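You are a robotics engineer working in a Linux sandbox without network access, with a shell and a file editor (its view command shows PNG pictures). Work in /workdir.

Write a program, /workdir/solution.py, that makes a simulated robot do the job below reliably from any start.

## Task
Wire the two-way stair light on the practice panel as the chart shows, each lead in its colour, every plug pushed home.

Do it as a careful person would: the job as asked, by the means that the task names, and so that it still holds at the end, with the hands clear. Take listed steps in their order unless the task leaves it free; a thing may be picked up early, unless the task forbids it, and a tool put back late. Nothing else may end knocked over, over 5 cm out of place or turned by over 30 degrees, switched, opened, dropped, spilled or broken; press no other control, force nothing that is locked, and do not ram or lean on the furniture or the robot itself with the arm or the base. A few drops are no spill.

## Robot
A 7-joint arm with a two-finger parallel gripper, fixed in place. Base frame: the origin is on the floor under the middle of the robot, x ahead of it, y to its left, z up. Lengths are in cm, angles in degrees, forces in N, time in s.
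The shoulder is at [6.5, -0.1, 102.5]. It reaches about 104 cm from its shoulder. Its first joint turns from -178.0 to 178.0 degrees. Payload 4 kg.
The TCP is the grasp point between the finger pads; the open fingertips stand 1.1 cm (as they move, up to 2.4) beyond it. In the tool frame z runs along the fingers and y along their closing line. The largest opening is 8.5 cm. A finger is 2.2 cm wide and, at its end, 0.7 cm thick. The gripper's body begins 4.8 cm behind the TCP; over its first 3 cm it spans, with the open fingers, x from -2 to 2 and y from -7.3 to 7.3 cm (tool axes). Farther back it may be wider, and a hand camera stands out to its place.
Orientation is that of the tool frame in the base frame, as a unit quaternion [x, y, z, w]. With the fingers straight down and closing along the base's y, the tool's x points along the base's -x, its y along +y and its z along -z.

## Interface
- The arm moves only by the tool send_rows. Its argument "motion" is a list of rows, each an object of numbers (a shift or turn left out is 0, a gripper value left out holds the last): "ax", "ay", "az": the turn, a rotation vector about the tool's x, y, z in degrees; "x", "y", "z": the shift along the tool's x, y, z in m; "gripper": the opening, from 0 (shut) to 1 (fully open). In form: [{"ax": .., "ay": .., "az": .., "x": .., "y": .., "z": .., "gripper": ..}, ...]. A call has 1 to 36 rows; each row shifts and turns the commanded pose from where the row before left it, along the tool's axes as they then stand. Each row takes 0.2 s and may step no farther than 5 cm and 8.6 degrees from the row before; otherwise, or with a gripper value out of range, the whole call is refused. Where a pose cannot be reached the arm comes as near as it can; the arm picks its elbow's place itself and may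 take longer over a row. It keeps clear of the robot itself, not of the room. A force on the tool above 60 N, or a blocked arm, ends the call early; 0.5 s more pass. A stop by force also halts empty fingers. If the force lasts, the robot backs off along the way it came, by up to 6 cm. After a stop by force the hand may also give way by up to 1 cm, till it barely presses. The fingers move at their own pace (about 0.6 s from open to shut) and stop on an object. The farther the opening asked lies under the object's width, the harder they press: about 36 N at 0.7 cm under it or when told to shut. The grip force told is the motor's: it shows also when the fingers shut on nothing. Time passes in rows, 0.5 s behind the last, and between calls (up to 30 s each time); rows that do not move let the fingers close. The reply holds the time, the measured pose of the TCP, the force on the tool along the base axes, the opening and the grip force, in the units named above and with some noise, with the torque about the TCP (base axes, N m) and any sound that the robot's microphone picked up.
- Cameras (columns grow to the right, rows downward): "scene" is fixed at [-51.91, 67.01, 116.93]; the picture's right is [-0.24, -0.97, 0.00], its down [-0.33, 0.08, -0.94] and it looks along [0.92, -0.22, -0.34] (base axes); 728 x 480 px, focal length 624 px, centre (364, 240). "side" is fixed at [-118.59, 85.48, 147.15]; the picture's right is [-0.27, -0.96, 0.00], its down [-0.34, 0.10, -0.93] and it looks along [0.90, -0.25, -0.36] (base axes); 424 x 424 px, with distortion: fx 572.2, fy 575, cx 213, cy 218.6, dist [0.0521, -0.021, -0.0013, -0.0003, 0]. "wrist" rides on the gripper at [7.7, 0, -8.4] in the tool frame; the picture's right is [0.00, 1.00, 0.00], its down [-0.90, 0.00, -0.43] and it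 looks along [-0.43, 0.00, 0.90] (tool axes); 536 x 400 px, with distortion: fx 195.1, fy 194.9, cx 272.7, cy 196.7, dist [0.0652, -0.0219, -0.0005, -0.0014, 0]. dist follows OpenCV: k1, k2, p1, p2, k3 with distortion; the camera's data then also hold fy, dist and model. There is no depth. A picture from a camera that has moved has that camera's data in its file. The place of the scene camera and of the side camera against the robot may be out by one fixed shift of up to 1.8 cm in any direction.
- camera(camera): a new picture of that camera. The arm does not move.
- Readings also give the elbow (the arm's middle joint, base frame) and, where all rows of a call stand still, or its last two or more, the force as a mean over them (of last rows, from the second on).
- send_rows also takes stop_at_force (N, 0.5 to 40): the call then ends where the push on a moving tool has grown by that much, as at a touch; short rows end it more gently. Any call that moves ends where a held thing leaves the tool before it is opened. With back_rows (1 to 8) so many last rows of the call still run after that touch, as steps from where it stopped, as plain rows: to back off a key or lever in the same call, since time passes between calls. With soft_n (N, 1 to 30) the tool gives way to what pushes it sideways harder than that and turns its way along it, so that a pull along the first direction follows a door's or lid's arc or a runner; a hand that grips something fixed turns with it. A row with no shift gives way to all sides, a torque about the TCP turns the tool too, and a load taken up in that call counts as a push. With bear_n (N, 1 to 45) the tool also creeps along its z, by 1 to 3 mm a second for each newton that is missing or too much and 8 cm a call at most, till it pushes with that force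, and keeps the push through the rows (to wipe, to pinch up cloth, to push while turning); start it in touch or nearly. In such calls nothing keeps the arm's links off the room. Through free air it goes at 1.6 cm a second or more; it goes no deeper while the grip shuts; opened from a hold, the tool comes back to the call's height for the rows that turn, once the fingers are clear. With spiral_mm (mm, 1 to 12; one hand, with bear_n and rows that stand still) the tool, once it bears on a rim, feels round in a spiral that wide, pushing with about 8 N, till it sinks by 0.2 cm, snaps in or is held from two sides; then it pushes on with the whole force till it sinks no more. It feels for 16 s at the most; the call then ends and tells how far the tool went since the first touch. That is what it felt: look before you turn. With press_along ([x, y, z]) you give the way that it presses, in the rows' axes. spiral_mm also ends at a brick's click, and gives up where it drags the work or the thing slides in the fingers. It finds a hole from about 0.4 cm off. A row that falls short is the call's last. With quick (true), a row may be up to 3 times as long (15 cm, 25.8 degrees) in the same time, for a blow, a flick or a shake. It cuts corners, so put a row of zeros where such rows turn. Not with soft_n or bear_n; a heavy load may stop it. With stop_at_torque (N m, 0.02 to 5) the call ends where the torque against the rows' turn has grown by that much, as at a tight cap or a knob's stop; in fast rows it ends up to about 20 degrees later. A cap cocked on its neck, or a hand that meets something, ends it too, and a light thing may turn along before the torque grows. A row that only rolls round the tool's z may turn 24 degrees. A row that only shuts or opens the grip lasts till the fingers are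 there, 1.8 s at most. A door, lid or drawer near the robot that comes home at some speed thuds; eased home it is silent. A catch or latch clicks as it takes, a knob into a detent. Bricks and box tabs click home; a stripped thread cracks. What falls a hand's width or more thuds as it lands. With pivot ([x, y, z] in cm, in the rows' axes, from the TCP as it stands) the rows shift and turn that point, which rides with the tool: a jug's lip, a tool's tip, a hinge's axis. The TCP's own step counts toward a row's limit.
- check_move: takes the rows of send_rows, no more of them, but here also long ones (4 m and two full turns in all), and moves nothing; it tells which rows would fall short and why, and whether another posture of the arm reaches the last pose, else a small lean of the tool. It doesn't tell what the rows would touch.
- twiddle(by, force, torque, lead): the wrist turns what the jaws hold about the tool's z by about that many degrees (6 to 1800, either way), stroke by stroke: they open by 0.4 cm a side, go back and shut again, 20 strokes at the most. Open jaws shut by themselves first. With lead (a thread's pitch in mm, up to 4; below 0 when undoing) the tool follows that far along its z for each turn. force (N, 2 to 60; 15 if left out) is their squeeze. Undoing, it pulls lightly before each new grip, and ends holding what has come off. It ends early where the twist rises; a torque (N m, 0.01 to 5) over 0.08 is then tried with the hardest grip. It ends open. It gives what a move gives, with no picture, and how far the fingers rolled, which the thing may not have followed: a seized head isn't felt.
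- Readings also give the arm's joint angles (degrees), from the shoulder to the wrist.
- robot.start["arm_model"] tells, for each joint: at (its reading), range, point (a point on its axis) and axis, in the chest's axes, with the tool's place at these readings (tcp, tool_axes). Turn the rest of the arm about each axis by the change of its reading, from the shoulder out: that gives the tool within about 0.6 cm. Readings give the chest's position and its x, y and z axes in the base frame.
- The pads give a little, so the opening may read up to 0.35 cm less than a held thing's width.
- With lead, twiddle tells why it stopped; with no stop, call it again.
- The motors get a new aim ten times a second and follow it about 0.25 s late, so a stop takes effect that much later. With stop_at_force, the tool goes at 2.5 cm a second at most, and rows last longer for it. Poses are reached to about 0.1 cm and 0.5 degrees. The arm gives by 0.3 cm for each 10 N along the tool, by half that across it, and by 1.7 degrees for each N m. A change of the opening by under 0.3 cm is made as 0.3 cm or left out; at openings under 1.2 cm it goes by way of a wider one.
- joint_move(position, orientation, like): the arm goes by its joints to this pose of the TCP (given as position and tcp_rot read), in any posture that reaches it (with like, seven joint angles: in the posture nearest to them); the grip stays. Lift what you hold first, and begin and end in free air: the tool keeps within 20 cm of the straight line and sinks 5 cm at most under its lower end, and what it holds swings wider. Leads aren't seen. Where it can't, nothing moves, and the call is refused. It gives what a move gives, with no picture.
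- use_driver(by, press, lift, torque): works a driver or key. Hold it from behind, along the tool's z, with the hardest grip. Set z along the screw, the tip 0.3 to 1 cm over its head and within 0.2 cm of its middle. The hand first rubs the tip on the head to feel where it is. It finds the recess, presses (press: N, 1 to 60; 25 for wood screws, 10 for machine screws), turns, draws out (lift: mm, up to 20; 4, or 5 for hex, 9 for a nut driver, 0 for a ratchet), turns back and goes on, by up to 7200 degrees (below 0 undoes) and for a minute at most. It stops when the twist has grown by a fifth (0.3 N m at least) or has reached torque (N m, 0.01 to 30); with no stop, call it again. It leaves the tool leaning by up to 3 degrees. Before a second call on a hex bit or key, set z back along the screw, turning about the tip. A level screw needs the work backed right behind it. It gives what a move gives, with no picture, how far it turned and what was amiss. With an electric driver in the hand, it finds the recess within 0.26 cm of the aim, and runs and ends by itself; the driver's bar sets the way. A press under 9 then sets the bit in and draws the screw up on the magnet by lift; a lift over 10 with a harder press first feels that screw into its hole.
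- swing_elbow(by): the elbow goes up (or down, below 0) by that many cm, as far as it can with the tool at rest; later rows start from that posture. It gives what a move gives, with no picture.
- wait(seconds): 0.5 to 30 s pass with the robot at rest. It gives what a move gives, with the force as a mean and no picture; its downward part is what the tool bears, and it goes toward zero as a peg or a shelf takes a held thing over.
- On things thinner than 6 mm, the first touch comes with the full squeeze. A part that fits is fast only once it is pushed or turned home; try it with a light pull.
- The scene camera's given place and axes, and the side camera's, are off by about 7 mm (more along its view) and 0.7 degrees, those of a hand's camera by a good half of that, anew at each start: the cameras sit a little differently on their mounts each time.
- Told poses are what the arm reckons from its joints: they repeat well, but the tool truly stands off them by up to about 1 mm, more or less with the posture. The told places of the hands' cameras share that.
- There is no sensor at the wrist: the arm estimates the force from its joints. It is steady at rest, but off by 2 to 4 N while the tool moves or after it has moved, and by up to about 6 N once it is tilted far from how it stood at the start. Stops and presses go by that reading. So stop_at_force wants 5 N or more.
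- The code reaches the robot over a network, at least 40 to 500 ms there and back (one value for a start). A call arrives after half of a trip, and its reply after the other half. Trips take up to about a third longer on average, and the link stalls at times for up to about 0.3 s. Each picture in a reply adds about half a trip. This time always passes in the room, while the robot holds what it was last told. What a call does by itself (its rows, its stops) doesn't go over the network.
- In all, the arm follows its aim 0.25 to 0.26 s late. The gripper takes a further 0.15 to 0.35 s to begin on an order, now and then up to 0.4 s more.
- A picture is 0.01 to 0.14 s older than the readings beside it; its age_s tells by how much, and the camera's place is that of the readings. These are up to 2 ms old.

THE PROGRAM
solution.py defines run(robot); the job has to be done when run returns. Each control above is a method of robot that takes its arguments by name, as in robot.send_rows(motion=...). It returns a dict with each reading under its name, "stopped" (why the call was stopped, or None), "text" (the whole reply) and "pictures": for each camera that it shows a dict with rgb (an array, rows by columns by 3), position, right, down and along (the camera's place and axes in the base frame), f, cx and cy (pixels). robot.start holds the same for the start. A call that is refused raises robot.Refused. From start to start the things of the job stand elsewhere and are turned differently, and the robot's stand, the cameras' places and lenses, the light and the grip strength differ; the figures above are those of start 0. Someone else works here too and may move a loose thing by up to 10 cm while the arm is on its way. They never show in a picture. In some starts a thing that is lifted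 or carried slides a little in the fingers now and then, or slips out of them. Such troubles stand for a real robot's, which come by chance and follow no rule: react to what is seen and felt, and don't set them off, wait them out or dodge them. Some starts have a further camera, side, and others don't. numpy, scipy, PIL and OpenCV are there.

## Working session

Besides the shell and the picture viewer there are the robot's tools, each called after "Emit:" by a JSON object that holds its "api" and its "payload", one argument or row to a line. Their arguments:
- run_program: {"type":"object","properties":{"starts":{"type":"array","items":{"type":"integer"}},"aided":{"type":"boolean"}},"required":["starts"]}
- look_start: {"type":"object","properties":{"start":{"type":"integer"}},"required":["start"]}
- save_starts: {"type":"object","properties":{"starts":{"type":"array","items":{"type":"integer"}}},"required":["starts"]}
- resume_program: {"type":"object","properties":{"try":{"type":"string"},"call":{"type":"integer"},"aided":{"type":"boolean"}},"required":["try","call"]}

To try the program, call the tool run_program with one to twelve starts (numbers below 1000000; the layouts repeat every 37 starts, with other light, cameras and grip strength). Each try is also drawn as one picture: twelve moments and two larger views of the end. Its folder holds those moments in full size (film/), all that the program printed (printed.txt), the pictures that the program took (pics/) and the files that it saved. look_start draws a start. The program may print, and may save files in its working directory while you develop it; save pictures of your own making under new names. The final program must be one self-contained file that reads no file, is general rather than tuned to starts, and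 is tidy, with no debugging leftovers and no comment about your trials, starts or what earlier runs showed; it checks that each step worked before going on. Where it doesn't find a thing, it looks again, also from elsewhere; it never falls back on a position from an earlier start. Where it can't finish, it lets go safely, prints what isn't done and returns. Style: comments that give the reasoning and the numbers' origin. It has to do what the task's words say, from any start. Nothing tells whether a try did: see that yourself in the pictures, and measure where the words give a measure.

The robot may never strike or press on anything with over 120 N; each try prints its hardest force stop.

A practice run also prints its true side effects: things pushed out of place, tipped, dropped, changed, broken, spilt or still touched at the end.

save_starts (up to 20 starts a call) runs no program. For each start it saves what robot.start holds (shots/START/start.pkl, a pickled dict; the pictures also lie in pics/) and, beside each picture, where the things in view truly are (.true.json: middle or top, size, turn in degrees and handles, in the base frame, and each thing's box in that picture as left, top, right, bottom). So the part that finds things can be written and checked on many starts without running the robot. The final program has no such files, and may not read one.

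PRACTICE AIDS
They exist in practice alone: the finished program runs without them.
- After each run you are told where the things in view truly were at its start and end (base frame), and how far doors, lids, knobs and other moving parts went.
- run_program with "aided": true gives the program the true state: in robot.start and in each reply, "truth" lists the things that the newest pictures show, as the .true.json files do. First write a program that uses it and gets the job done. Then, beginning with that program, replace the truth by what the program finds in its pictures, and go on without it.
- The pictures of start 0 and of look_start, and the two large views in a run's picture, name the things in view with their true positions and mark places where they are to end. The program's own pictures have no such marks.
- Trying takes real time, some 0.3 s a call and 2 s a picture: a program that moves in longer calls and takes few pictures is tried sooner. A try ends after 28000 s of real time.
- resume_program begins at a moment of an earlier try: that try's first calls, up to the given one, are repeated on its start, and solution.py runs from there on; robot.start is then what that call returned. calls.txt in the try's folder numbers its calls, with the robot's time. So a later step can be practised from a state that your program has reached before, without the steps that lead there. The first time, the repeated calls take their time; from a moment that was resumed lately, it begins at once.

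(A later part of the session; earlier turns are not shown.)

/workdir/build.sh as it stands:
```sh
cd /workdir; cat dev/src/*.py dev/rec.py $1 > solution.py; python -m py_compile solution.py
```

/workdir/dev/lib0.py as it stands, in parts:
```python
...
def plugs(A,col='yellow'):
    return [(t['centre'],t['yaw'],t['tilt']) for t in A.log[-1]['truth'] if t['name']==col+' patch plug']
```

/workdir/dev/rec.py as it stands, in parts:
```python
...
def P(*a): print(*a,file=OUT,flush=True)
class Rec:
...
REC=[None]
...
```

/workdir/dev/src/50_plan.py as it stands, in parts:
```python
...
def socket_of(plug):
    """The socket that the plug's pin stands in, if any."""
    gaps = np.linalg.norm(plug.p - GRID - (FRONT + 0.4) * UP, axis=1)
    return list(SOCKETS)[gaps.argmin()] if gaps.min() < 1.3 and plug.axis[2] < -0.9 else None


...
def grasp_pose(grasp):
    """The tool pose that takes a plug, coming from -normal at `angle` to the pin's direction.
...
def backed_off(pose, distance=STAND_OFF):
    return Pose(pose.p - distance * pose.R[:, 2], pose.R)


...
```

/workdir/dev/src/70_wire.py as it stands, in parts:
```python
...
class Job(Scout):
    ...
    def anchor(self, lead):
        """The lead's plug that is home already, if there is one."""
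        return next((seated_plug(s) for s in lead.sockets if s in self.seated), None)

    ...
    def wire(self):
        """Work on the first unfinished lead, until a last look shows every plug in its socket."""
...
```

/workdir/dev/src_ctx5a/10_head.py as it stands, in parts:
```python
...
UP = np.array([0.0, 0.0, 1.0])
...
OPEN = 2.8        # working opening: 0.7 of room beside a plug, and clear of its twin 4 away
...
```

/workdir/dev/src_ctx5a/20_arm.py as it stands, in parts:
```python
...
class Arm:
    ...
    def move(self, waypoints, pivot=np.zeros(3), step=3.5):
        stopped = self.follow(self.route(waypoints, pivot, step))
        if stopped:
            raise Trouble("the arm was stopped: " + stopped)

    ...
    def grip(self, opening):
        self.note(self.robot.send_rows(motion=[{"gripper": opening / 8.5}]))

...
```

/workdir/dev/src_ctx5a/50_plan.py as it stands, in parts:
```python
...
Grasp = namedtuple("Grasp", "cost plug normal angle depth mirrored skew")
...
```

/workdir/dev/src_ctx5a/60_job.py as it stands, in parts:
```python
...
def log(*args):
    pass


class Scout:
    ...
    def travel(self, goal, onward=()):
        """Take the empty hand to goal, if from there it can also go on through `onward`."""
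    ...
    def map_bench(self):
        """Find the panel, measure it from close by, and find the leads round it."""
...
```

```bash
cd /workdir; cat dev/src/70_wire.py
```

```text
# ---------------------------------------------------------------- the job
# The chart's connections, from the back row to the front: the hand comes from the front, so it
# never has to reach over a finished lead.
CONNECTIONS = [("fuse IN", "supply L"), ("switch B C", "lamp L"), ("switch A C", "fuse OUT"),
               ("switch A 1", "switch B 1"), ("switch A 2", "switch B 2"),
               ("supply N", "lamp N"), ("lamp E", "supply E")]
# Where (y) to set a short lead's second plug down, between the panel and the bench's edge.
LANDINGS = (-12.0, -14.5, -10.0)


class Lead:
    """What is known of the lead that is being wired."""

    def __init__(self, sockets):
        self.sockets, self.colour = sockets, SOCKETS[sockets[0]][2]
        self.short = cord_length(self.colour) == SHORT
        self.place = None                     # where the plug to be taken next should be
        self.standing = None                  # the socket that it stands in without being home
        self.others = []                      # the plugs of other leads of its colour
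        self.attempts = 0
        self.fumbles = 0                      # attempts since a plug was last got hold of
        self.landings = itertools.cycle(LANDINGS)


class Job(Scout):
    def __init__(self, robot):
        super().__init__(robot)
        self.mishaps = []                     # poses where something went wrong
        self.hindered = []                    # sockets where a plug had to be drawn out again
        self.leads = [Lead(sockets) for sockets in CONNECTIONS]
        self.popped = False

    @property
    def planner(self):
        return Planner(self.arm, self.room, self.mishaps)

    # ------------------------------------------------------------ handling a plug
    def approach(self, plans):
        """Go to the stand-off of the first plan that the arm can follow to its end."""
        for plan in itertools.islice(plans, 6):
            start = grasp_pose(plan.grasp)
            held = in_hand(plan.grasp.plug, start)
            onward = [start] + self.arm.route(plan.waypoints, tip_of(held), start=start)
            log("plan", plan)
            if self.travel(backed_off(start), onward):
                return plan
        return None

    def take(self, grasp, sights):
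        """Look once more, close the fingers on the plug, and tell how it sits in them."""
        arm, plug = self.arm, grasp.plug
        close = self.placed(self.picture())
        depth, known = close.depth_in(plug.colour, along_plug(plug, np.linspace(-1.2, 0.6, 5)))
        if (known.sum() > 1 and np.median(depth[known]) < 0.1) or not true_colour([close], plug):
            raise Trouble("the plug has been moved")
        if not socket_of(plug):
            outline = Outline(sights + [close], plug.colour, plug.p)
            plug = Plug(plug.colour, *outline.settle(plug.p, plug.axis), plug.quality)
            log("refit", plug.p - grasp.plug.p, angle_between(plug.axis, grasp.plug.axis))
        pose = grasp_pose(grasp._replace(plug=plug))
        if grasp.skew:
            arm.grip(opening_for(grasp.skew))
        arm.move([backed_off(pose, 1.5)], step=2.5)
        arm.follow(arm.route([pose], step=0.5), stop_at_force=10)
        if np.linalg.norm(arm.pose.p - pose.p) > 0.7 and plug.p[2] < TABLE + 1:
            self.slide_aside(plug)
            raise Trouble("something lay under the fingers")
        arm.grip(0)
        log("gripped", arm.opening, arm.pose.p - pose.p)
        if not 1.0 < arm.opening < 1.6:
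            raise Trouble("the fingers did not close on the plug alone")
        return in_hand(plug, arm.pose)

    def slide_aside(self, plug):
        """Press lightly on what a finger has landed on, and slide it along past the plug."""
        arm, along = self.arm, unit(plug.axis * [1, 1, 0])
        # Forward is best, which draws its cord after it; but not up against the panel.
        shifts = sorted((4.5 * along, -4.5 * along),
                        key=lambda shift: box_distance(plug.p + 1.6 * shift, *PANEL) < 3)
        for shift in shifts:
            route = arm.route([arm.shifted(shift)], step=0.3)
            if (self.room.clearance(stacked(route), OPEN).min() > 0
                    and route[-1].p[1] > BENCH_FRONT + 3):
                arm.bear(8, [{}] * 4 + arm.rows(route))
                log("slid", shift, arm.pose.p - route[-1].p, arm.force)
                break
        arm.move([backed_off(arm.pose, 2)])

    def tow(self, plan):
        """Move a plug by its cord, gently; the next look shows how it has come to lie."""
        arm = self.arm
        arm.follow(arm.route([grasp_pose(plan.grasp)], step=0.5), stop_at_force=10)
        arm.grip(0)
        log("cord", arm.opening, arm.pose.p - grasp_pose(plan.grasp).p)
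        if arm.opening > 1.0:
            raise Trouble("the fingers did not close on the cord alone")
        stopped = arm.follow(arm.route(plan.waypoints, step=0.5), stop_at_force=10)
        log("towed", stopped)

    def tip(self, held):
        return self.arm.pose.p + self.arm.pose.R @ tip_of(held)

    def depth_of(self, held):
        """How far the held plug's tip is below the panel's top."""
        return -self.tip(held)[2]

    def find_hole(self, held, socket):
        """Lower the pin into the socket as far as the catch; on the rim, feel round for the hole.

        A plug can only turn in the fingers about their closing line, and its cord turns it so
        that the pin points toward the hand. Such a pin jams some 0.6 deep, until the hand, drawn
        back over the socket, levers the plug upright.
        """
        arm, R = self.arm, self.arm.pose.R
        ahead = level(angles_of(R)[0])
        for offset in (0, 0.7, 0, -0.7, 1.3):
            spot = PLACE[socket] + offset * ahead
            if self.depth_of(held) > -0.4:
                arm.move([arm.shifted((self.depth_of(held) + 0.7) * UP),
                          holding(held, spot + 0.7 * UP, R)])
            arm.follow(arm.route([holding(held, spot - 0.9 * UP, R)], step=0.15), stop_at_force=8)
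            log("lowered", self.depth_of(held), arm.force)
            if self.depth_of(held) < 0.7:
                arm.bear(10, [{}] * 10, spiral_mm=7)
                log("spiral", self.tip(held) - PLACE[socket], arm.reading["stopped"])
            off = (self.tip(held) - PLACE[socket]) @ ahead
            if 0.4 < self.depth_of(held) < 0.8 and off > 0.25:
                back = arm.route([arm.shifted(-(off + 0.4) * ahead)], step=0.1)
                arm.bear(10, arm.rows(back) + [{}] * 3)
                log("levered", (self.tip(held) - PLACE[socket]) @ ahead, self.depth_of(held))
            if self.depth_of(held) > 0.45:
                return
        raise Trouble("the pin does not find the hole")

    def press(self, force, idle_force):
        """Bring the push on the plug to this force, straight down; tell how far the hand sank.

        Arm and pads together give 0.04 cm per newton along the tool and 0.06 across it. The
        sideways force is kept at nothing, because it would jam the pin.
        """
        arm, before = self.arm, self.arm.pose
        give = 0.06 * np.eye(3) - 0.02 * np.outer(before.R[:, 2], before.R[:, 2])
        arm.lean(give @ (arm.force - idle_force - force * UP))
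        log("pushed", arm.force - idle_force, self.depth_of(self.held), arm.heard)
        return before.p[2] - arm.pose.p[2]

    def can_press(self):
        """Not once the fingers have lost the plug, or have slid down it as far as the panel."""
        arm = self.arm
        lowest = hand_corners(stacked([arm.pose]), HELD)[0, 0, :, 2].min()
        return arm.opening > 1.0 and lowest > 0.12

    def push_home(self, idle_force):
        """Press harder each time, until the plug snaps in; tell whether it went freely."""
        arm, freely = self.arm, True
        for force in (14, 21, 27, 33, 39, 45, 50, 50):
            if "snap" in arm.heard or not self.can_press():
                break
            # Under a hard push a plug jumps the last 0.45; onto a cord it only creeps.
            freely = self.press(force, idle_force) > 0.3 or force < 39
            if arm.reading["stopped"]:
                break
        # The snap comes up to 0.3 short of home: press on until the plug sinks no more.
        for force in (27, 33, 39):
            if "snap" not in arm.heard or not self.can_press():
                break
            if self.press(force, idle_force) < 0.12:
                break
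        for _ in range(2):
            if (arm.force - idle_force)[2] > 7:
                self.press(3, idle_force)
        return freely

    def insert(self, held, socket):
        """Put the plug into the socket; draw it out again, twice at most, if it is hindered."""
        arm, idle_force = self.arm, self.arm.force
        self.find_hole(held, socket)
        self.held = held
        if self.push_home(idle_force) or self.hindered.count(socket) >= 2:
            return
        self.hindered.append(socket)
        arm.lean(4 * UP)
        if "pop" in arm.heard or "snap" not in arm.heard:
            arm.heard = ""
            raise Trouble("something is caught under the plug")
        if arm.opening > 1.0 and not arm.reading["stopped"]:
            # It is latched and does not come: make good what the pull has loosened.
            arm.lean(-4 * UP)
            self.push_home(idle_force)

    def carry_out(self, plan, held):
        """Take the held plug where the plan says. If that fails on the way, put it back."""
        arm, socket, waypoints = self.arm, plan.socket, plan.waypoints
        if socket is not None:
            # Stand the plug upright over the socket as it truly sits in the fingers.
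            R = orient([angles_of(waypoints[-1].R)[0], 0, angle_between(held.axis, UP)])
            waypoints = waypoints[:-2] + [holding(held, PLACE[socket] + z * UP, R)
                                          for z in (2.0, 0.7)]
        route = [arm.shifted(0.3 * UP)] + arm.route(waypoints, tip_of(held), 2.5)
        try:
            self.carry(route[1:])
            if socket is not None:
                self.insert(held, socket)
        except Trouble:
            self.mishaps.append(arm.pose)
            if arm.opening > 1.0 and "left the tool" not in (arm.reading["stopped"] or ""):
                self.retrace(route)
            raise

    def retrace(self, route):
        """Go back to a route's beginning, past the pose where the arm may have got stuck."""
        for skipped in (1, 3):
            first = max(nearest(route, self.arm.pose) - skipped, 0)
            if not self.arm.follow(self.arm.route(route[first::-1])):
                break

    def carry(self, route):
        stopped = self.arm.follow(route)
        if stopped or self.arm.opening < 1.0:
            raise Trouble(f"the plug did not arrive: {stopped or 'it slipped out'}")

    def let_go(self):
        self.arm.grip(OPEN)
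        self.arm.follow(self.arm.route([backed_off(self.arm.pose)], step=2.0))

    # ------------------------------------------------------------ wiring a lead
    def free(self, lead):
        return [socket for socket in lead.sockets if socket not in self.seated]

    def anchor(self, lead):
        """The lead's plug that is home already, if there is one."""
        return next((seated_plug(s) for s in lead.sockets if s in self.seated), None)

    def handiest(self, lead):
        """Where the best loose plug to begin the lead with was last seen."""
        planner, middle = self.planner, np.mean([PLACE[socket] for socket in lead.sockets], 0)

        def bother(plug):
            grasps = planner.grasps(plug, (56, 72)) or [
                grasp._replace(cost=grasp.cost + 2) for grasp in planner.grasps(plug, (90, 120))]
            return ((grasps[0].cost if grasps else 15) + np.linalg.norm(plug.p - middle) / 4
                    + 25 * max(0.8 - plug.quality, 0))

        plugs = self.loose[lead.colour]
        return min(plugs, key=bother).p if plugs else None

    def far_end(self, lead, plugs, fussy):
        """Which of the plugs hangs on the cord that comes out of the lead's seated plug.

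        Those that lie as they did before the lead was lifted belong to other leads. Among the
        rest it is the one with an unbroken way along the cord.
        """
        length, sleeve = cord_length(lead.colour), along_plug(self.anchor(lead), SLEEVE)
        plugs = [plug for plug in plugs
                 if np.linalg.norm(along_plug(plug, SLEEVE) - sleeve) < length + 1
                 and not any(np.linalg.norm(plug.p - old.p) < 1.0 and plug.axis @ old.axis > 0.9
                             for old in lead.others)]
        if not plugs:
            return []
        ends = [along_plug(plug, SLEEVE) for plug in plugs]
        gaps = np.maximum(ways_along(self.cords[lead.colour], sleeve, ends) - length, 0)
        log("gaps", gaps)
        best = np.argmin(gaps / 4 - [40 * min(plug.quality, 0.85) for plug in plugs])
        return [] if fussy and lead.others and gaps[best] > 25 else [plugs[best]]

    def seek(self, lead):
        """Look for the lead's next plug where it should be, then all round; give the sights too.

        The first round passes over doubtful plugs: shadows can look like black ones.
        """
        anchor = self.anchor(lead)
        places = [self.handiest(lead) if lead.place is None else lead.place]
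        if anchor is not None:
            places += [anchor.p + [x, y, 0] for x, y in ((0, -9), (-9, 2), (9, 2))]
        places = [place for place in places + TABLE_AREAS if place is not None]
        for count, place in enumerate(2 * places):
            fussy = count < len(places)
            for _ in range(3):
                sights, plugs = self.survey(lead.colour, place, 5 * ((lead.attempts + count) % 3 - 1))
                log("found", self.free(lead), place, plugs)
                for socket in self.free(lead):
                    plug = standing_plug(socket)
                    if socket in map(socket_of, plugs) or (
                            socket == lead.standing and not missing(sights, plug)):
                        return sights, [plug]
                plugs = [plug for plug in plugs if plug.quality > 0.7 or not fussy]
                if anchor is not None:
                    plugs = self.far_end(lead, plugs, fussy)
                close = [plug for plug in plugs if np.linalg.norm(plug.p - place) < 12]
                if close:
                    return sights, close
                if not plugs:
                    break
                place = max(plugs, key=lambda plug: plug.quality).p
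        lead.attempts += 4
        raise Trouble(f"no {lead.colour} plug is to be seen")

    def choose(self, lead, sights, plugs):
        """Settle on a plan for one of the plugs and go to its stand-off."""
        planner, anchor, standing = self.planner, self.anchor(lead), socket_of(plugs[0])
        if standing in lead.sockets:
            return self.approach(planner.plans(plugs, [standing], anchor, None))
        landing = next(lead.landings) if lead.short and anchor is None else None
        direct = planner.plans(plugs, self.free(lead), anchor, landing)
        moves = planner.moves(plugs, anchor)
        tows = planner.tows(plugs, anchor, sights, self.cords[lead.colour])
        # What has failed twice is put last; every fourth time the cord is left alone, too.
        for plans in [[direct, moves, tows], [direct, moves, tows], [tows, direct, moves],
                      [direct, moves]][lead.fumbles % 4]:
            plan = self.approach(plans)
            if plan is not None:
                return plan
        if anchor is not None:
            # The loose end lies where the fingers cannot get at it: begin the lead anew.
            self.seated.remove(socket_of(anchor))
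            plan = self.approach(
                self.planner.plans([anchor], lead.sockets, None, next(lead.landings)))
            if plan is None:
                self.seated.append(socket_of(anchor))
        return plan

    def set_apart(self, lead, taken):
        """Before a lead is first lifted, note the plugs of its colour that are not on it."""
        plugs = [plug for plug in self.loose[lead.colour]
                 if plug.quality > 0.7 and np.linalg.norm(plug.p - taken.p) > 1]
        if plugs:
            ways = ways_along(self.cords[lead.colour], along_plug(taken, SLEEVE),
                              [along_plug(plug, SLEEVE) for plug in plugs])
            # A gap in the cord as seen leaves the nearest plug as the likeliest.
            doubts = np.minimum(ways, 40) / 4 + [np.linalg.norm(plug.p - taken.p) for plug in plugs]
            if doubts.min() < 22:
                del plugs[doubts.argmin()]
        waiting = sum(len(self.free(other)) for other in self.leads
                      if other.colour == lead.colour and other is not lead)
        lead.others = sorted(plugs, key=lambda plug: -plug.quality)[:waiting]

    def advance(self, lead):
        """Bring one plug of the lead into its socket, or else to a better place."""
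        arm = self.arm
        sights, plugs = self.seek(lead)
        lead.place, lead.standing = plugs[0].p, None
        plan = self.choose(lead, sights, plugs)
        lead.fumbles += 1
        if plan is None:
            raise Trouble("there is no way to take the plug")
        taken = plan.towed or plan.grasp.plug
        stood_in = socket_of(taken)
        if self.anchor(lead) is None and not stood_in:
            self.set_apart(lead, taken)
        self.loose[lead.colour] = list(lead.others)
        self.heed_pops()
        try:
            if plan.towed:
                held = taken._replace(p=(taken.p - grasp_pose(plan.grasp).p) @ arm.pose.R)
                self.tow(plan)
            else:
                held = self.take(plan.grasp, sights)
                lead.fumbles = 0
                self.carry_out(plan, held)
            lead.place = arm.pose.p + arm.pose.R @ held.p
            if plan.socket is not None and "snap" not in arm.heard:
                lead.standing = plan.socket
                raise Trouble("the plug did not snap home")
        except Trouble:
            self.mishaps.append(arm.pose)
            lead.place = arm.pose.p * [1, 1, 0]
            raise
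        finally:
            if stood_in:
                arm.heard = arm.heard.replace("pop", "", 1)
            self.let_go()
        if plan.socket is not None:
            self.seated.append(plan.socket)
            lead.place = PLACE[plan.socket] * [0.8, 0, 0] + [0, -7, -1] if lead.short else taken.p

    def heed_pops(self):
        """Forget what has been heard, but for a pop: that is a seated plug coming out."""
        self.popped |= "pop" in self.arm.heard
        self.arm.heard = ""

    def wire(self):
        """Work on the first unfinished lead, until a last look shows every plug in its socket."""
        checked = False
        while True:
            self.heed_pops()
            lead = next((lead for lead in self.leads
                         if self.free(lead) and lead.attempts < 16), None)
            if self.popped or (lead is None and not checked):
                self.inspect()
                self.popped, checked = False, True
                continue
            if lead is None:
                return
            lead.attempts, checked = lead.attempts + 1, False
            try:
                self.advance(lead)
            except (Trouble, self.robot.Refused) as trouble:
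                log("trouble", trouble)
                print(" to ".join(lead.sockets) + ":", trouble)


def run(robot):
    job = Job(robot)
    try:
        job.map_bench()
        job.wire()
        job.unwind(np.zeros(3))
    except (Trouble, robot.Refused) as trouble:
        print(trouble)
    empty = [socket for socket in SOCKETS if socket not in job.seated]
    print("Not wired: " + ", ".join(empty) if empty else "All 14 plugs are home.")
```

```bash
cd /workdir; cat > dev/resume.py <<'EOF'
def run(robot):
    REC[0]=rb=Rec(robot); job=Job(rb); arm=job.arm
    job.map_bench()
    Y=job.loose['yellow']
    for k in range(2):
        a=max(Y,key=lambda p:p.p[0]*(1-2*k)); b=min([p for p in Y if p is not a],key=lambda p:np.linalg.norm(p.p-a.p))
        mid=a._replace(p=(a.p+b.p)/2); g=Grasp(0,mid,-UP,80,0.4,False,0); pose=grasp_pose(g)
        if not job.travel(backed_off(pose)): continue
        arm.grip(7); arm.move([backed_off(pose,-0.2)]); arm.grip(2.3); log('squeezed',arm.opening); arm.grip(4); arm.move([backed_off(pose)]); arm.grip(OPEN)
    job.leads=[job.leads[1]]+job.leads[3:5]
    job.inspect=lambda:None
    _choose=job.choose; done=set()
    def choose(lead,sights,plugs):
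        if job.anchor(lead) is not None and lead.sockets not in done and not socket_of(plugs[0]):
            done.add(lead.sockets); lead.fumbles=2; log('FORCED TOW')
        return _choose(lead,sights,plugs)
    job.choose=choose
    try: job.wire()
    except Exception: P(traceback.format_exc()); print('CRASH')
    print(job.seated)
EOF
sh build.sh dev/resume.py; cat lg.sh; ls runs | tail -3
```

```text
#!/bin/bash
# lg.sh run from to [pattern to drop]
awk -v a=${2:-0} -v b=${3:-9999} '/^@/{n=substr($1,2)+0; if(n>=a&&n<=b)print} /^Trace|Error/{print}' /workdir/runs/$1/out.txt | grep -v "${4:-refit\|gripped}" | sed -E 's/ +/ /g; s/\[ /[/g; s/ \]/]/g; s/^(@[0-9]+) [0-9]+s/\1/; s/; the commanded.*//; s/the arm was stopped: stopped //; s/-0\. /0 /g; s/\. / /g; s/\.\]/]/g' | cut -c1-${W:-210}
019_start26
019_start4
019_start8
```

Emit:
{"api": "run_program", "payload": {
  "starts": [21,22,6,9,13]
}}

```text
start 21: the program ran to its end; ended at 1666 s after 767 calls; force stops 0; side effects: none; picture: runs/020_start21/film.png
truly, at the start (base frame, cm): red patch lead middle [40.4, 68.9, 74.3]; red patch plug middle [31.6, 68.9, 74.6], turned -78.0 degrees; red patch plug middle [32.4, 65.0, 74.6], turned -78.0 degrees; red patch lead middle [33.7, 79.7, 74.3]; red patch plug middle [25.4, 76.6, 74.6], turned -57.0 degrees; red patch plug middle [27.6, 73.3, 74.6], turned -57.0 degrees; red patch lead middle [75.0, 18.0, 74.3]; red patch plug middle [70.7, 10.2, 74.6], turned -16.0 degrees; red patch plug middle [74.6, 9.2, 74.6], turned -16.0 degrees; yellow patch lead middle [26.7, 46.3, 74.3]; yellow patch plug middle [33.0, 41.0, 74.6], turned 64.0 degrees; yellow patch plug middle [34.8, 44.6, 74.6], turned 64.0 degrees; yellow patch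 lead middle [49.4, 23.4, 74.3]; yellow patch plug middle [44.5, 30.2, 74.6], turned -130.0 degrees; yellow patch plug middle [41.9, 27.1, 74.6], turned -130.0 degrees; black patch lead middle [31.5, 65.0, 74.5]
truly, at the end (base frame, cm): red patch lead middle [40.4, 68.9, 74.3]; red patch plug middle [31.6, 68.9, 74.6], turned -78.0 degrees; red patch plug middle [32.4, 65.0, 74.6], turned -78.0 degrees; red patch lead middle [33.7, 79.7, 74.3]; red patch plug middle [25.4, 76.6, 74.6], turned -57.0 degrees; red patch plug middle [27.6, 73.3, 74.6], turned -57.0 degrees; red patch lead middle [67.7, 34.8, 81.6]; red patch plug middle [68.6, 32.8, 79.5], turned -10.0 degrees; red patch plug middle [63.4, 38.0, 79.2], turned 21.0 degrees; yellow patch lead middle [58.8, 37.5, 86.9]; yellow patch plug middle [55.2, 40.3, 79.2], turned -45.0 degrees; yellow patch plug middle [60.4, 35.1, 79.2], turned -63.0 degrees; yellow patch lead middle [56.2, 35.8, 86.7]; yellow patch plug middle [52.2, 37.3, 79.2], turned -76.0 degrees; yellow patch plug middle [57.4, 32.1, 79.2], turned -45.0 degrees; black patch lead middle [31.5, 65.0, 74.5]
switch A 1 to switch B 1: something lay under the fingers
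switch A 1 to switch B 1: something lay under the fingers
switch A 1 to switch B 1: the fingers did not close on the cord alone
switch A 2 to switch B 2: something lay under the fingers
switch A 2 to switch B 2: something lay under the fingers
switch A 2 to switch B 2: something lay under the fingers
switch A 2 to switch B 2: something lay under the fingers
switch A 2 to switch B 2: something lay under the fingers
switch A 2 to switch B 2: something lay under the fingers
switch A 2 to switch B 2: something lay under the fingers
switch A 2 to switch B 2: something lay under the fingers
['lamp L', 'switch B C', 'switch A 1', 'switch B 1', 'switch A 2', 'switch B 2']

start 22: the program ran to its end; ended at 3122 s after 1473 calls; force stops 5, the hardest at 86 N; side effects: sw lead yellow3 a is still touched; sw lead yellow3 b is still touched; sw lead yellow3 is still touched; picture: runs/020_start22/film.png
truly, at the start (base frame, cm): red patch lead middle [20.1, 60.3, 74.3]; red patch plug middle [12.3, 56.2, 74.6], turned -50.0 degrees; red patch plug middle [14.9, 53.1, 74.6], turned -50.0 degrees; red patch lead middle [16.1, 75.4, 74.3]; red patch plug middle [8.5, 70.9, 74.6], turned -47.0 degrees; red patch plug middle [11.2, 68.0, 74.6], turned -47.0 degrees; red patch lead middle [83.1, 21.6, 74.3]; red patch plug middle [75.4, 17.5, 74.6], turned -48.0 degrees; red patch plug middle [77.4, 14.8, 74.6], turned -53.0 degrees; yellow patch lead middle [24.4, 46.4, 74.3]; yellow patch plug middle [27.7, 40.5, 74.6], turned 37.0 degrees; yellow patch plug middle [30.9, 42.9, 74.6], turned 37.0 degrees; yellow patch lead middle [43.3, 27.4, 74.3]; yellow patch plug middle [37.2, 33.0, 74.6], turned -118.0 degrees; yellow patch plug middle [35.3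, 29.5, 74.6], turned -118.0 degrees; black patch lead middle [27.1, 60.5, 74.3]
truly, at the end (base frame, cm): red patch lead middle [20.1, 60.3, 74.3]; red patch plug middle [12.3, 56.2, 74.6], turned -50.0 degrees; red patch plug middle [14.9, 53.1, 74.6], turned -50.0 degrees; red patch lead middle [16.1, 75.4, 74.3]; red patch plug middle [8.5, 70.9, 74.6], turned -47.0 degrees; red patch plug middle [11.2, 68.0, 74.6], turned -47.0 degrees; red patch lead middle [56.1, 33.9, 84.0]; red patch plug middle [56.3, 38.0, 79.2], turned -16.0 degrees; red patch plug middle [61.5, 32.8, 79.2], turned -130.0 degrees; yellow patch lead middle [-0.2, 19.1, 75.0]; yellow patch plug middle [1.3, 17.4, 74.7], turned -170.0 degrees; yellow patch plug middle [5.1, 11.7, 74.7], turned -99.0 degrees; yellow patch lead middle [54.6, 31.6, 85.3]; yellow patch plug middle [53.3, 35.0, 79.5], turned -90.0 degrees; yellow patch plug middle [50.4, 32.1, 79.2], turned 149.0 degrees; black patch lead middle [26.6, 60.7, 74.3]
switch A 1 to switch B 1: something lay under the fingers
switch A 1 to switch B 1: something lay under the fingers
switch A 1 to switch B 1: something lay under the fingers
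switch A 2 to switch B 2: the plug did not snap home
switch A 2 to switch B 2: the plug did not arrive: it fell short
switch A 2 to switch B 2: the plug did not snap home
switch A 2 to switch B 2: the plug did not snap home
switch A 2 to switch B 2: no yellow plug is to be seen
switch A 2 to switch B 2: no yellow plug is to be seen
switch A 2 to switch B 2: no yellow plug is to be seen
['switch B C', 'lamp L', 'switch A 1', 'switch B 1', 'switch B 2']

start 6: the program ran to its end; ended at 1040 s after 451 calls; force stops 0; side effects: none; picture: runs/020_start6/film.png
truly, at the start (base frame, cm): red patch lead middle [53.1, 25.0, 74.3]; red patch plug middle [46.3, 30.7, 74.6], turned -117.0 degrees; red patch plug middle [44.5, 27.1, 74.6], turned -117.0 degrees; red patch lead middle [44.8, 39.8, 74.3]; red patch plug middle [36.0, 38.9, 74.6], turned -71.0 degrees; red patch plug middle [37.3, 35.1, 74.6], turned -71.0 degrees; red patch lead middle [51.8, -38.8, 74.3]; red patch plug middle [42.9, -39.1, 74.6], turned -70.0 degrees; red patch plug middle [44.2, -42.9, 74.6], turned -70.0 degrees; yellow patch lead middle [37.3, 9.2, 74.3]; yellow patch plug middle [35.9, 1.0, 74.6], turned 4.0 degrees; yellow patch plug middle [39.9, 1.3, 74.6], turned 4.0 degrees; yellow patch lead middle [43.0, -18.7, 74.3]; yellow patch plug middle [41.2, -10.4, 74.6], turned -145.0 degrees; yellow patch plug middle [37.9, -12.7, 74.6], turned -145.0 degrees; black patch lead middle [61.1, 18.2, 74.3]
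truly, at the end (base frame, cm): red patch lead middle [53.1, 25.0, 74.3]; red patch plug middle [46.3, 30.7, 74.6], turned -117.0 degrees; red patch plug middle [44.5, 27.1, 74.6], turned -117.0 degrees; red patch lead middle [44.8, 39.8, 74.3]; red patch plug middle [36.0, 38.9, 74.6], turned -71.0 degrees; red patch plug middle [37.3, 35.1, 74.6], turned -71.0 degrees; red patch lead middle [55.3, -14.0, 82.4]; red patch plug middle [56.7, -20.3, 79.2], turned -44.0 degrees; red patch plug middle [56.7, -12.9, 79.2], turned -70.0 degrees; yellow patch lead middle [54.0, -8.7, 86.8]; yellow patch plug middle [52.5, -5.5, 79.2], turned -89.0 degrees; yellow patch plug middle [52.5, -12.9, 79.2], turned -59.0 degrees; yellow patch lead middle [50.5, -9.2, 86.2]; yellow patch plug middle [48.3, -5.5, 79.2], turned 165.0 degrees; yellow patch plug middle [48.3, -12.9, 79.2], turned 13.0 degrees; black patch lead middle [61.1, 18.2, 74.3]
switch A 1 to switch B 1: something lay under the fingers
switch A 2 to switch B 2: the plug did not snap home
switch A 2 to switch B 2: something is caught under the plug
['switch B C', 'lamp L', 'switch B 1', 'switch A 1', 'switch B 2', 'switch A 2']

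start 9: the program ran to its end; ended at 1298 s after 543 calls; force stops 0; side effects: none; picture: runs/020_start9/film.png
truly, at the start (base frame, cm): red patch lead middle [23.3, 54.8, 74.4]; red patch plug middle [19.9, 47.0, 74.7], turned -10.0 degrees; red patch plug middle [22.9, 45.8, 74.6], turned -13.0 degrees; red patch lead middle [17.9, 56.6, 74.6]; red patch plug middle [9.8, 58.2, 74.9], turned 71.0 degrees; red patch plug middle [9.5, 55.9, 74.7], turned 101.0 degrees; red patch lead middle [79.3, 8.9, 74.3]; red patch plug middle [71.3, 5.3, 74.6], turned -54.0 degrees; red patch plug middle [73.2, 2.6, 74.6], turned -57.0 degrees; yellow patch lead middle [27.9, 24.1, 74.3]; yellow patch plug middle [31.3, 16.6, 74.6], turned 39.0 degrees; yellow patch plug middle [34.5, 19.1, 74.6], turned 39.0 degrees; yellow patch lead middle [47.2, 8.2, 74.3]; yellow patch plug middle [41.9, 14.6, 74.6], turned -126.0 degrees; yellow patch plug middle [39.5, 11.4, 74.6], turned -126.0 degrees; black patch lead middle [29.4, 42.4, 74.3]
truly, at the end (base frame, cm): red patch lead middle [23.3, 54.8, 74.4]; red patch plug middle [19.9, 47.0, 74.7], turned -10.0 degrees; red patch plug middle [22.9, 45.8, 74.6], turned -13.0 degrees; red patch lead middle [17.9, 56.6, 74.6]; red patch plug middle [9.8, 58.2, 74.9], turned 71.0 degrees; red patch plug middle [9.5, 55.9, 74.7], turned 101.0 degrees; red patch lead middle [60.3, 22.8, 87.1]; red patch plug middle [56.3, 23.9, 79.2], turned -38.0 degrees; red patch plug middle [61.5, 18.7, 79.2], turned -3.0 degrees; yellow patch lead middle [50.1, 24.9, 85.2]; yellow patch plug middle [48.1, 26.2, 79.2], turned -59.0 degrees; yellow patch plug middle [53.3, 20.9, 79.2], turned 56.0 degrees;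 yellow patch lead middle [48.8, 21.1, 87.0]; yellow patch plug middle [45.1, 23.2, 79.2], turned -115.0 degrees; yellow patch plug middle [50.4, 18.0, 79.2], turned -5.0 degrees; black patch lead middle [29.4, 42.4, 74.3]
switch A 1 to switch B 1: something lay under the fingers
switch A 1 to switch B 1: something lay under the fingers
switch A 1 to switch B 1: the fingers did not close on the plug alone
switch A 2 to switch B 2: something lay under the fingers
['switch B C', 'lamp L', 'switch B 1', 'switch A 1', 'switch A 2', 'switch B 2']

start 13: the program ran to its end; ended at 1018 s after 509 calls; force stops 0; side effects: none; picture: runs/020_start13/film.png
truly, at the start (base frame, cm): red patch lead middle [26.4, 67.4, 74.3]; red patch plug middle [17.6, 66.7, 74.6], turned -72.0 degrees; red patch plug middle [18.8, 62.9, 74.6], turned -72.0 degrees; red patch lead middle [12.4, 64.0, 74.3]; red patch plug middle [6.3, 57.8, 74.6], turned -34.0 degrees; red patch plug middle [9.6, 55.6, 74.6], turned -34.0 degrees; red patch lead middle [79.6, 20.4, 74.3]; red patch plug middle [70.8, 21.1, 74.6], turned -81.0 degrees; red patch plug middle [71.4, 17.1, 74.6], turned -81.0 degrees; yellow patch lead middle [19.7, 38.1, 74.3]; yellow patch plug middle [25.2, 31.9, 74.6], turned 55.0 degrees; yellow patch plug middle [27.5, 35.2, 74.6], turned 55.0 degrees; yellow patch lead middle [40.8, 24.9, 74.3]; yellow patch plug middle [34.9, 30.7, 74.6], turned -121.0 degrees; yellow patch plug middle [32.9, 27.3, 74.6], turned -121.0 degrees; black patch lead middle [20.7, 61.6, 74.7]
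truly, at the end (base frame, cm): red patch lead middle [26.4, 67.4, 74.3]; red patch plug middle [17.6, 66.7, 74.6], turned -72.0 degrees; red patch plug middle [18.8, 62.9, 74.6], turned -72.0 degrees; red patch lead middle [12.4, 64.0, 74.3]; red patch plug middle [6.3, 57.8, 74.6], turned -34.0 degrees; red patch plug middle [9.6, 55.6, 74.6], turned -34.0 degrees; red patch lead middle [51.3, 35.6, 87.6]; red patch plug middle [49.2, 38.0, 79.2], turned -12.0 degrees; red patch plug middle [54.5, 32.8, 79.2], turned -14.0 degrees; yellow patch lead middle [40.5, 35.3, 86.5]; yellow patch plug middle [43.3, 32.1, 79.2], turned -48.0 degrees; yellow patch plug middle [38.1, 37.3, 79.2], turned 15.0 degrees; yellow patch lead middle [42.5, 39.9, 81.5]; yellow patch plug middle [41.0, 40.3, 79.2], turned -78.0 degrees; yellow patch plug middle [46.2, 35.1, 79.2], turned -25.0 degrees; black patch lead middle [20.7, 61.6, 74.7]
switch A 1 to switch B 1: something lay under the fingers
switch A 1 to switch B 1: the fingers did not close on the plug alone
['lamp L', 'switch B C', 'switch B 1', 'switch A 1', 'switch A 2', 'switch B 2']
```

```bash
cd /workdir; W=190 bash lg.sh 020_start22 0 9999 "refit\|gripped\|pushed\|lowered\|gaps" | head -120
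```

```text
@35 all [r[35.5 3.3 -3.3][-0.03 -1 0] q0.89 | r[38.8 2.9 -3.3][-0.13 -0.99 0] q0.94 | r[-36.5 -14.1 -3.3][-0.09 -1 0] q0.92 | r[-32.5 -14.4 -3.3][-0.09 -1 0] q0.96 | r[-49.7 -6.3 -3.3][-0.04
@41 squeezed 2.59
@49 squeezed 2.59
@64 found [switch B C | lamp L] [38.79 2.91 -3.34] [r[38.8 2.7 -3.3][-0.13 -0.99 0] q0.90 | r[35.5 3.2 -3.3][-0.05 -1 0] q0.90]
@64 plan c9.0 r[38.8 2.7 -3.3][-0.13 -0.99 0] q0.90 a120 d0.5 m0 pick[82 0 30] -> None [26 -10 -1] [90 0 30] n4
@86 found [switch B C | lamp L] [26 -8.99 -3.17] [r[35.5 -3.3 -3.3][0.93 -0.36 -0] q0.98 | r[26.4 -8.6 -3.3][-0.15 -0.99 -0] q0.88]
@86 plan c15.1 r[35.5 -3.3 -3.3][0.93 -0.36 -0] q0.98 a64 d0.5 m0 pick[159 0 -26] -> switch B C [8.5 2.3 4.8] [120 0 64] n7
@96 spiral [-0.06 0.2 -0.74] stopped in row 10: it sank and bears again, or is held from two sides
@116 found [lamp L] [5.92 -7 -1] [r[4.2 -9.1 -0.6][0.19 -0.87 -0.46] q0.96 | r[-23.3 -12.9 5.3][-0.95 -0.26 -0.18] q0.63]
@116 FORCED TOW
@116 plan c4.6 r[3.3 -4 1.8][-0.14 0.94 0.3] q0.96 a90 d1.1 m0 pick[-81 0 -17] -> None [12.9 -11.7 1.1] [-49 0 -17] n4
@126 cord 0.26 [-0.03 0.02 -0]
@128 towed None
@147 found [lamp L] [15.92 -14.98 -2.55] [r[10.6 -9.7 -2.3][0.7 -0.49 -0.52] q0.94]
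@147 plan c5.1 r[10.6 -9.7 -2.3][0.7 -0.49 -0.52] q0.94 a64 d0.5 m0 pick[132 -20 8] -> lamp L [14.8 2.1 4.8] [90 0 64] n5
@156 spiral [0.1 -0.04 -0.83] None
@181 found [switch A 1 | switch B 1] [-14.55 -14.27 -3.34] [y[-2.4 -14.5 -3.3][-0.87 -0.49 0] q0.72 | y[-13.9 -11.9 -3.3][0.93 -0.36 0] q0.76 | y[-15.5 -12.9 -3.3][-0.95 -0.31 -0] q0.76]
@181 plan c24.0 y[-15.5 -12.9 -3.3][-0.95 -0.31 -0] q0.76 a64 d0.5 m0 pick[18 0 -26] -> switch A 1 [-1.4 -1.6 4.8] [50 0 64] n7
@187 slid [-4.15 -1.74 -0] [0.19 0.15 -0.1] [2.62 2.47 5.4]
@190 trouble something lay under the fingers
@208 found [switch A 1 | switch B 1] [-17.27 -13.65 0] [y[-16.5 -14.3 -3.3][0.85 -0.53 -0] q0.77 | y[-2.4 -14.8 -3.3][-0.99 0.1 0] q0.66]
@208 plan c21.5 y[-16.5 -14.3 -3.3][0.85 -0.53 -0] q0.77 a64 d0.5 m0 pick[148 0 -26] -> switch A 1 [1.1 -1.9 4.8] [120 0 64] n7
@215 slid [3.83 -2.37 0] [-0.32 0.27 -0.94] [-3.96 1.98 6.7]
@218 trouble something lay under the fingers
@231 found [switch A 1 | switch B 1] [-14.84 -15.36 0] [y[-16.4 -14 -3.3][-0.77 0.64 0] q0.78 | y[-2.4 -14.7 -3.3][-0.99 0.14 0] q0.68 | y[-14.2 -15.8 -3.3][1 -0.1 0] q0.87]
@231 plan c4.2 y[-19.8 -12 -3.4][0.74 -0.6 0.29] q0.78 a120 d0.5 m1 pick[-39 0 -13] -> None [-15.1 -10.9 -0.3] [-44 0 -13] n4
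@235 cord 0.26 [-0.04 -0.03 -0.12]
@236 towed None
@253 found [switch A 1 | switch B 1] [-11.97 -12.97 -2.66] [y[-2.4 -14.4 -3.3][-0.88 -0.48 0] q0.73 | y[-14.3 -15.8 -3.3][0.9 -0.44 0] q0.88 | y[-11.8 -13.4 -3.3][0.83 -0.56 0] q0.87]
@253 plan c7.1 y[-11.8 -13.4 -3.3][0.83 -0.56 0] q0.87 a64 d0.5 m0 pick[146 0 -26] -> switch A 1 [1.1 -1.9 4.8] [120 0 64] n7
@262 spiral [-0.05 0.18 -0.41] stopped in row 10: it sank and bears again, or is held from two sides
@265 spiral [-0.04 0.13 -0.4] stopped in row 10: it sank and bears again, or is held from two sides
@268 spiral [0.06 0.02 -1.03] None
@287 found [switch B 1] [0 -7 -1] [y[-3.9 -8.7 -1.7][-0.15 -0.56 -0.81] q0.95 | y[-2.1 -15.3 -3.3][-1 -0.08 0] q0.71]
@287 FORCED TOW
@287 plan c4.1 y[-5.4 -5.6 2.6][-0.9 0.14 0.41] q0.95 a90 d1.1 m0 pick[-19 22 -26] -> None [-10.6 -14.5 2.7] [41 22 -26] n4
@291 cord 0.26 [0.01 0.06 -0.11]
@292 towed stopped in row 26: the force on the tool changed by as much as was asked
@296 travel stopped stopped in row 10: the force on the tool passed its limit at 64 N (the readings are from after the stop)
@301 travel stopped stopped in row 6: the force on the tool passed its limit at 64 N (the readings are from after the stop)
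@306 travel stopped None
@322 found [switch B 1] [-6.4 -13.58 1.44] [y[-2.4 -14.5 -3.3][-0.88 -0.48 0] q0.71 | y[-2.5 -14.8 -2.3][-0.83 0.24 0.5] q0.73]
@336 found [switch B 1] [0 -9 1.2] [y[-2.1 -15.3 -3.3][-1 -0.08 0] q0.76 | y[-2.1 -14.5 -2.3][-0.8 0.31 0.52] q0.64]
@349 found [switch B 1] [-9 2 1.2] [y[-2.4 -14.9 -3.3][-0.79 -0.61 0] q0.69]
@363 found [switch B 1] [9 2 1.2] [y[-2.2 -14.9 -3.3][-0.81 -0.58 0] q0.67]
@375 found [switch B 1] [-34 -2 -4] []
@388 found [switch B 1] [0 -12 -4] [y[-2.3 -14.5 -3.3][-0.87 -0.49 0] q0.74]
@400 found [switch B 1] [32 -2 -4] []
@417 found [switch B 1] [-6.4 -13.58 1.44] [y[-2.4 -14.5 -3.3][-0.88 -0.48 0] q0.74]
@429 found [switch B 1] [0 -9 1.2] [y[-2.1 -15.3 -3.3][-1 -0.07 0] q0.75]
@444 found [switch B 1] [-9 2 1.2] [y[-2.2 -15.1 -3.3][-1 -0.05 -0] q0.70 | y[-2.2 -14 -2][0.09 0.76 0.64] q0.64]
@460 found [switch B 1] [-2.16 -13.97 -2.02] [y[-2.3 -14.6 -3.3][-0.87 -0.5 0] q0.74 | y[-2.1 -15.3 -2.7][-0.89 -0.1 -0.44] q0.63]
@460 plan c8.8 y[-2.1 -15.3 -2.7][-0.89 -0.1 -0.44] q0.63 a64 d0.5 m0 pick[12 11 1] -> switch B 1 [6.3 -1.9 4.8] [60 0 64] n5
@467 slid [-4.49 -0.24 0] [0.28 0.03 -0.25] [4.67 -1.98 7.4]
@470 trouble something lay under the fingers
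@483 found [switch B 1] [-4 -16.58 0] [y[-5.4 -13.5 -3.3][-0.93 -0.36 0] q0.84 | y[-3.9 -15.6 -3.3][-0.98 -0.17 0] q0.86]
@496 found [switch B 1] [0 -9 1.2] [y[-5.5 -13.5 -3.3][-0.93 -0.36 0] q0.88 | y[-4 -15.7 -3.3][-0.98 -0.17 0] q0.90]
@511 found [switch B 1] [-9 2 1.2] [y[-4 -15.6 -3.3][-0.98 -0.19 0] q0.88 | y[-5.4 -13.5 -3.3][-0.92 -0.38 0] q0.88]
@527 found [switch B 1] [9 2 1.2] [y[-3.9 -15.7 -3.3][-0.98 -0.18 0] q0.94 | y[-5.3 -13.5 -3.3][-0.93 -0.36 0] q0.92]
@542 found [switch B 1] [-34 -2 -4] [y[-12.1 -14.5 1.7][-0.93 -0.17 0.33] q0.59]
@554 found [switch B 1] [0 -12 -4] [y[-5.4 -13.5 -3.3][-0.93 -0.36 0] q0.87 | y[-4 -15.7 -3.3][-0.98 -0.18 0] q0.89]
@566 found [switch B 1] [32 -2 -4] []
@590 found [switch B 1] [-4 -16.58 0] [y[-5.4 -13.5 -3.3][-0.93 -0.36 0] q0.86 | y[-4 -15.7 -3.3][-0.98 -0.17 0] q0.86]
@590 plan c12.7 y[-5.4 -13.5 -3.3][-0.93 -0.36 0] q0.86 a64 d0.5 m0 pick[21 0 -26] -> switch B 1 [6.3 -1.9 4.8] [60 0 64] n5
@599 spiral [0.09 0.03 -1.23] stopped in row 10: it sank and bears again, or is held from two sides
@624 found [switch A 2 | switch B 2] [-2.38 -14.44 -3.33] [y[8.6 -8.4 -1.7][-0.55 -0.39 -0.74] q0.95]
@644 found [switch A 2 | switch B 2] [8.64 -8.4 -1.7] [y[8.6 -8.4 -1.9][-0.55 -0.39 -0.74] q0.94]
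@644 plan c3.1 y[8.6 -8.4 -1.9][-0.55 -0.39 -0.74] q0.94 a48 d0.8 m0 pick[87 36 23] -> switch B 2 [7.7 -5.9 5.4] [100 0 48] n7
@656 spiral [-0.52 0.6 -0.88] None
@664 trouble the plug did not snap home
@676 found [switch A 2 | switch B 2] [7.09 -4.77 0] [y[12.5 -10.5 -2.9][0.73 -0.59 -0.35] q0.90]
@676 plan c5.5 y[12.5 -10.5 -2.9][0.73 -0.59 -0.35] q0.90 a72 d0.8 m0 pick[137 -11 3] -> switch B 2 [6.2 -5.6 4.5] [50 0 72] n7
@688 trouble the plug did not arrive: it fell short
@707 found [switch A 2 | switch B 2] [12.08 -10.56 -0] [y[12.8 -10.7 -3][0.92 -0.22 -0.34] q0.87]
@707 plan c9.4 y[12.8 -10.7 -3][0.92 -0.22 -0.34] q0.87 a64 d0.8 m0 pick[166 0 -6] -> switch A 2 [-0.9 -5.8 4.8] [60 0 64] n7
@718 spiral [0.12 0.63 -0.35] None
@721 spiral [0.61 0.9 -0.68] stopped in row 10: it sank and bears again, or is held from two sides
@722 levered 0.71 0.64
@732 trouble the plug did not snap home
@745 found [switch A 2 | switch B 2] [-0.52 -5.4 0] [y[9.8 -11.3 -2.2][-0.87 -0.09 0.48] q0.90]
@762 found [switch A 2 | switch B 2] [9.79 -11.26 -2.15] [y[11.4 -11.2 -3][0.94 0.07 -0.34] q0.87]
@762 plan c7.0 y[11.4 -11.2 -3][0.94 0.07 -0.34] q0.87 a64 d0.8 m0 pick[-180 -11 -6] -> switch B 2 [5.8 -5.1 4.8] [30 0 64] n7
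@773 spiral [0.28 0.09 -0.6] stopped in row 10: it sank and bears again, or is held from two sides
@774 levered 0.30 0.66
@784 trouble the plug did not snap home
@799 found [switch A 2 | switch B 2] [5.82 -5.25 0] [y[7.4 -4.2 1.2][0 0.14 -0.99] q0.75]
@799 plan c2.9 y[7.4 -4.2 1.6][0 0 -1] q1.00 a48 d1.1 m0 pick[-6 0 48] -> switch B 2 [6.7 -5.4 5.9] [60 0 48] n3
@808 spiral [-0.02 -0.2 -0.64] stopped in row 10: it sank and bears again, or is held from two sides
@835 found [switch A 2] [5.92 -7 -1] []
@851 found [switch A 2] [7.4 -13.2 1.2] []
@867 found [switch A 2] [-1.6 -2.2 1.2] [y[18 7.7 0.3][0.09 0.42 -0.9] q0.59]
@879 found [switch A 2] [16.4 -2.2 1.2] []
@893 found [switch A 2] [-34 -2 -4] []
@915 found [switch A 2] [0 -12 -4] []
@927 found [switch A 2] [32 -2 -4] []
@945 found [switch A 2] [5.92 -7 -1] []
@961 found [switch A 2] [7.4 -13.2 1.2] []
@975 found [switch A 2] [-1.6 -2.2 1.2] []
@987 found [switch A 2] [16.4 -2.2 1.2] []
@1003 found [switch A 2] [-34 -2 -4] []
@1016 found [switch A 2] [0 -12 -4] []
@1029 found [switch A 2] [32 -2 -4] []
@1029 trouble no yellow plug is to be seen
@1042 found [switch A 2] [5.92 -7 -1] []
@1055 found [switch A 2] [7.4 -13.2 1.2] []
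@1072 found [switch A 2] [-1.6 -2.2 1.2] [y[18.8 8.7 -1.2][0 0.39 -0.92] q0.64]
@1086 found [switch A 2] [16.4 -2.2 1.2] []
@1104 found [switch A 2] [-34 -2 -4] []
@1123 found [switch A 2] [0 -12 -4] []
@1140 found [switch A 2] [32 -2 -4] []
@1154 found [switch A 2] [5.92 -7 -1] []
@1166 found [switch A 2] [7.4 -13.2 1.2] []
@1182 found [switch A 2] [-1.6 -2.2 1.2] [y[17.7 7.6 0.3][0.02 0.4 -0.92] q0.62]
@1196 found [switch A 2] [17.69 7.59 0.27] []
@1210 found [switch A 2] [16.4 -2.2 1.2] []
@1224 found [switch A 2] [-34 -2 -4] []
@1246 found [switch A 2] [0 -12 -4] []
@1258 found [switch A 2] [32 -2 -4] []
@1258 trouble no yellow plug is to be seen
@1276 found [switch A 2] [5.92 -7 -1] []
```

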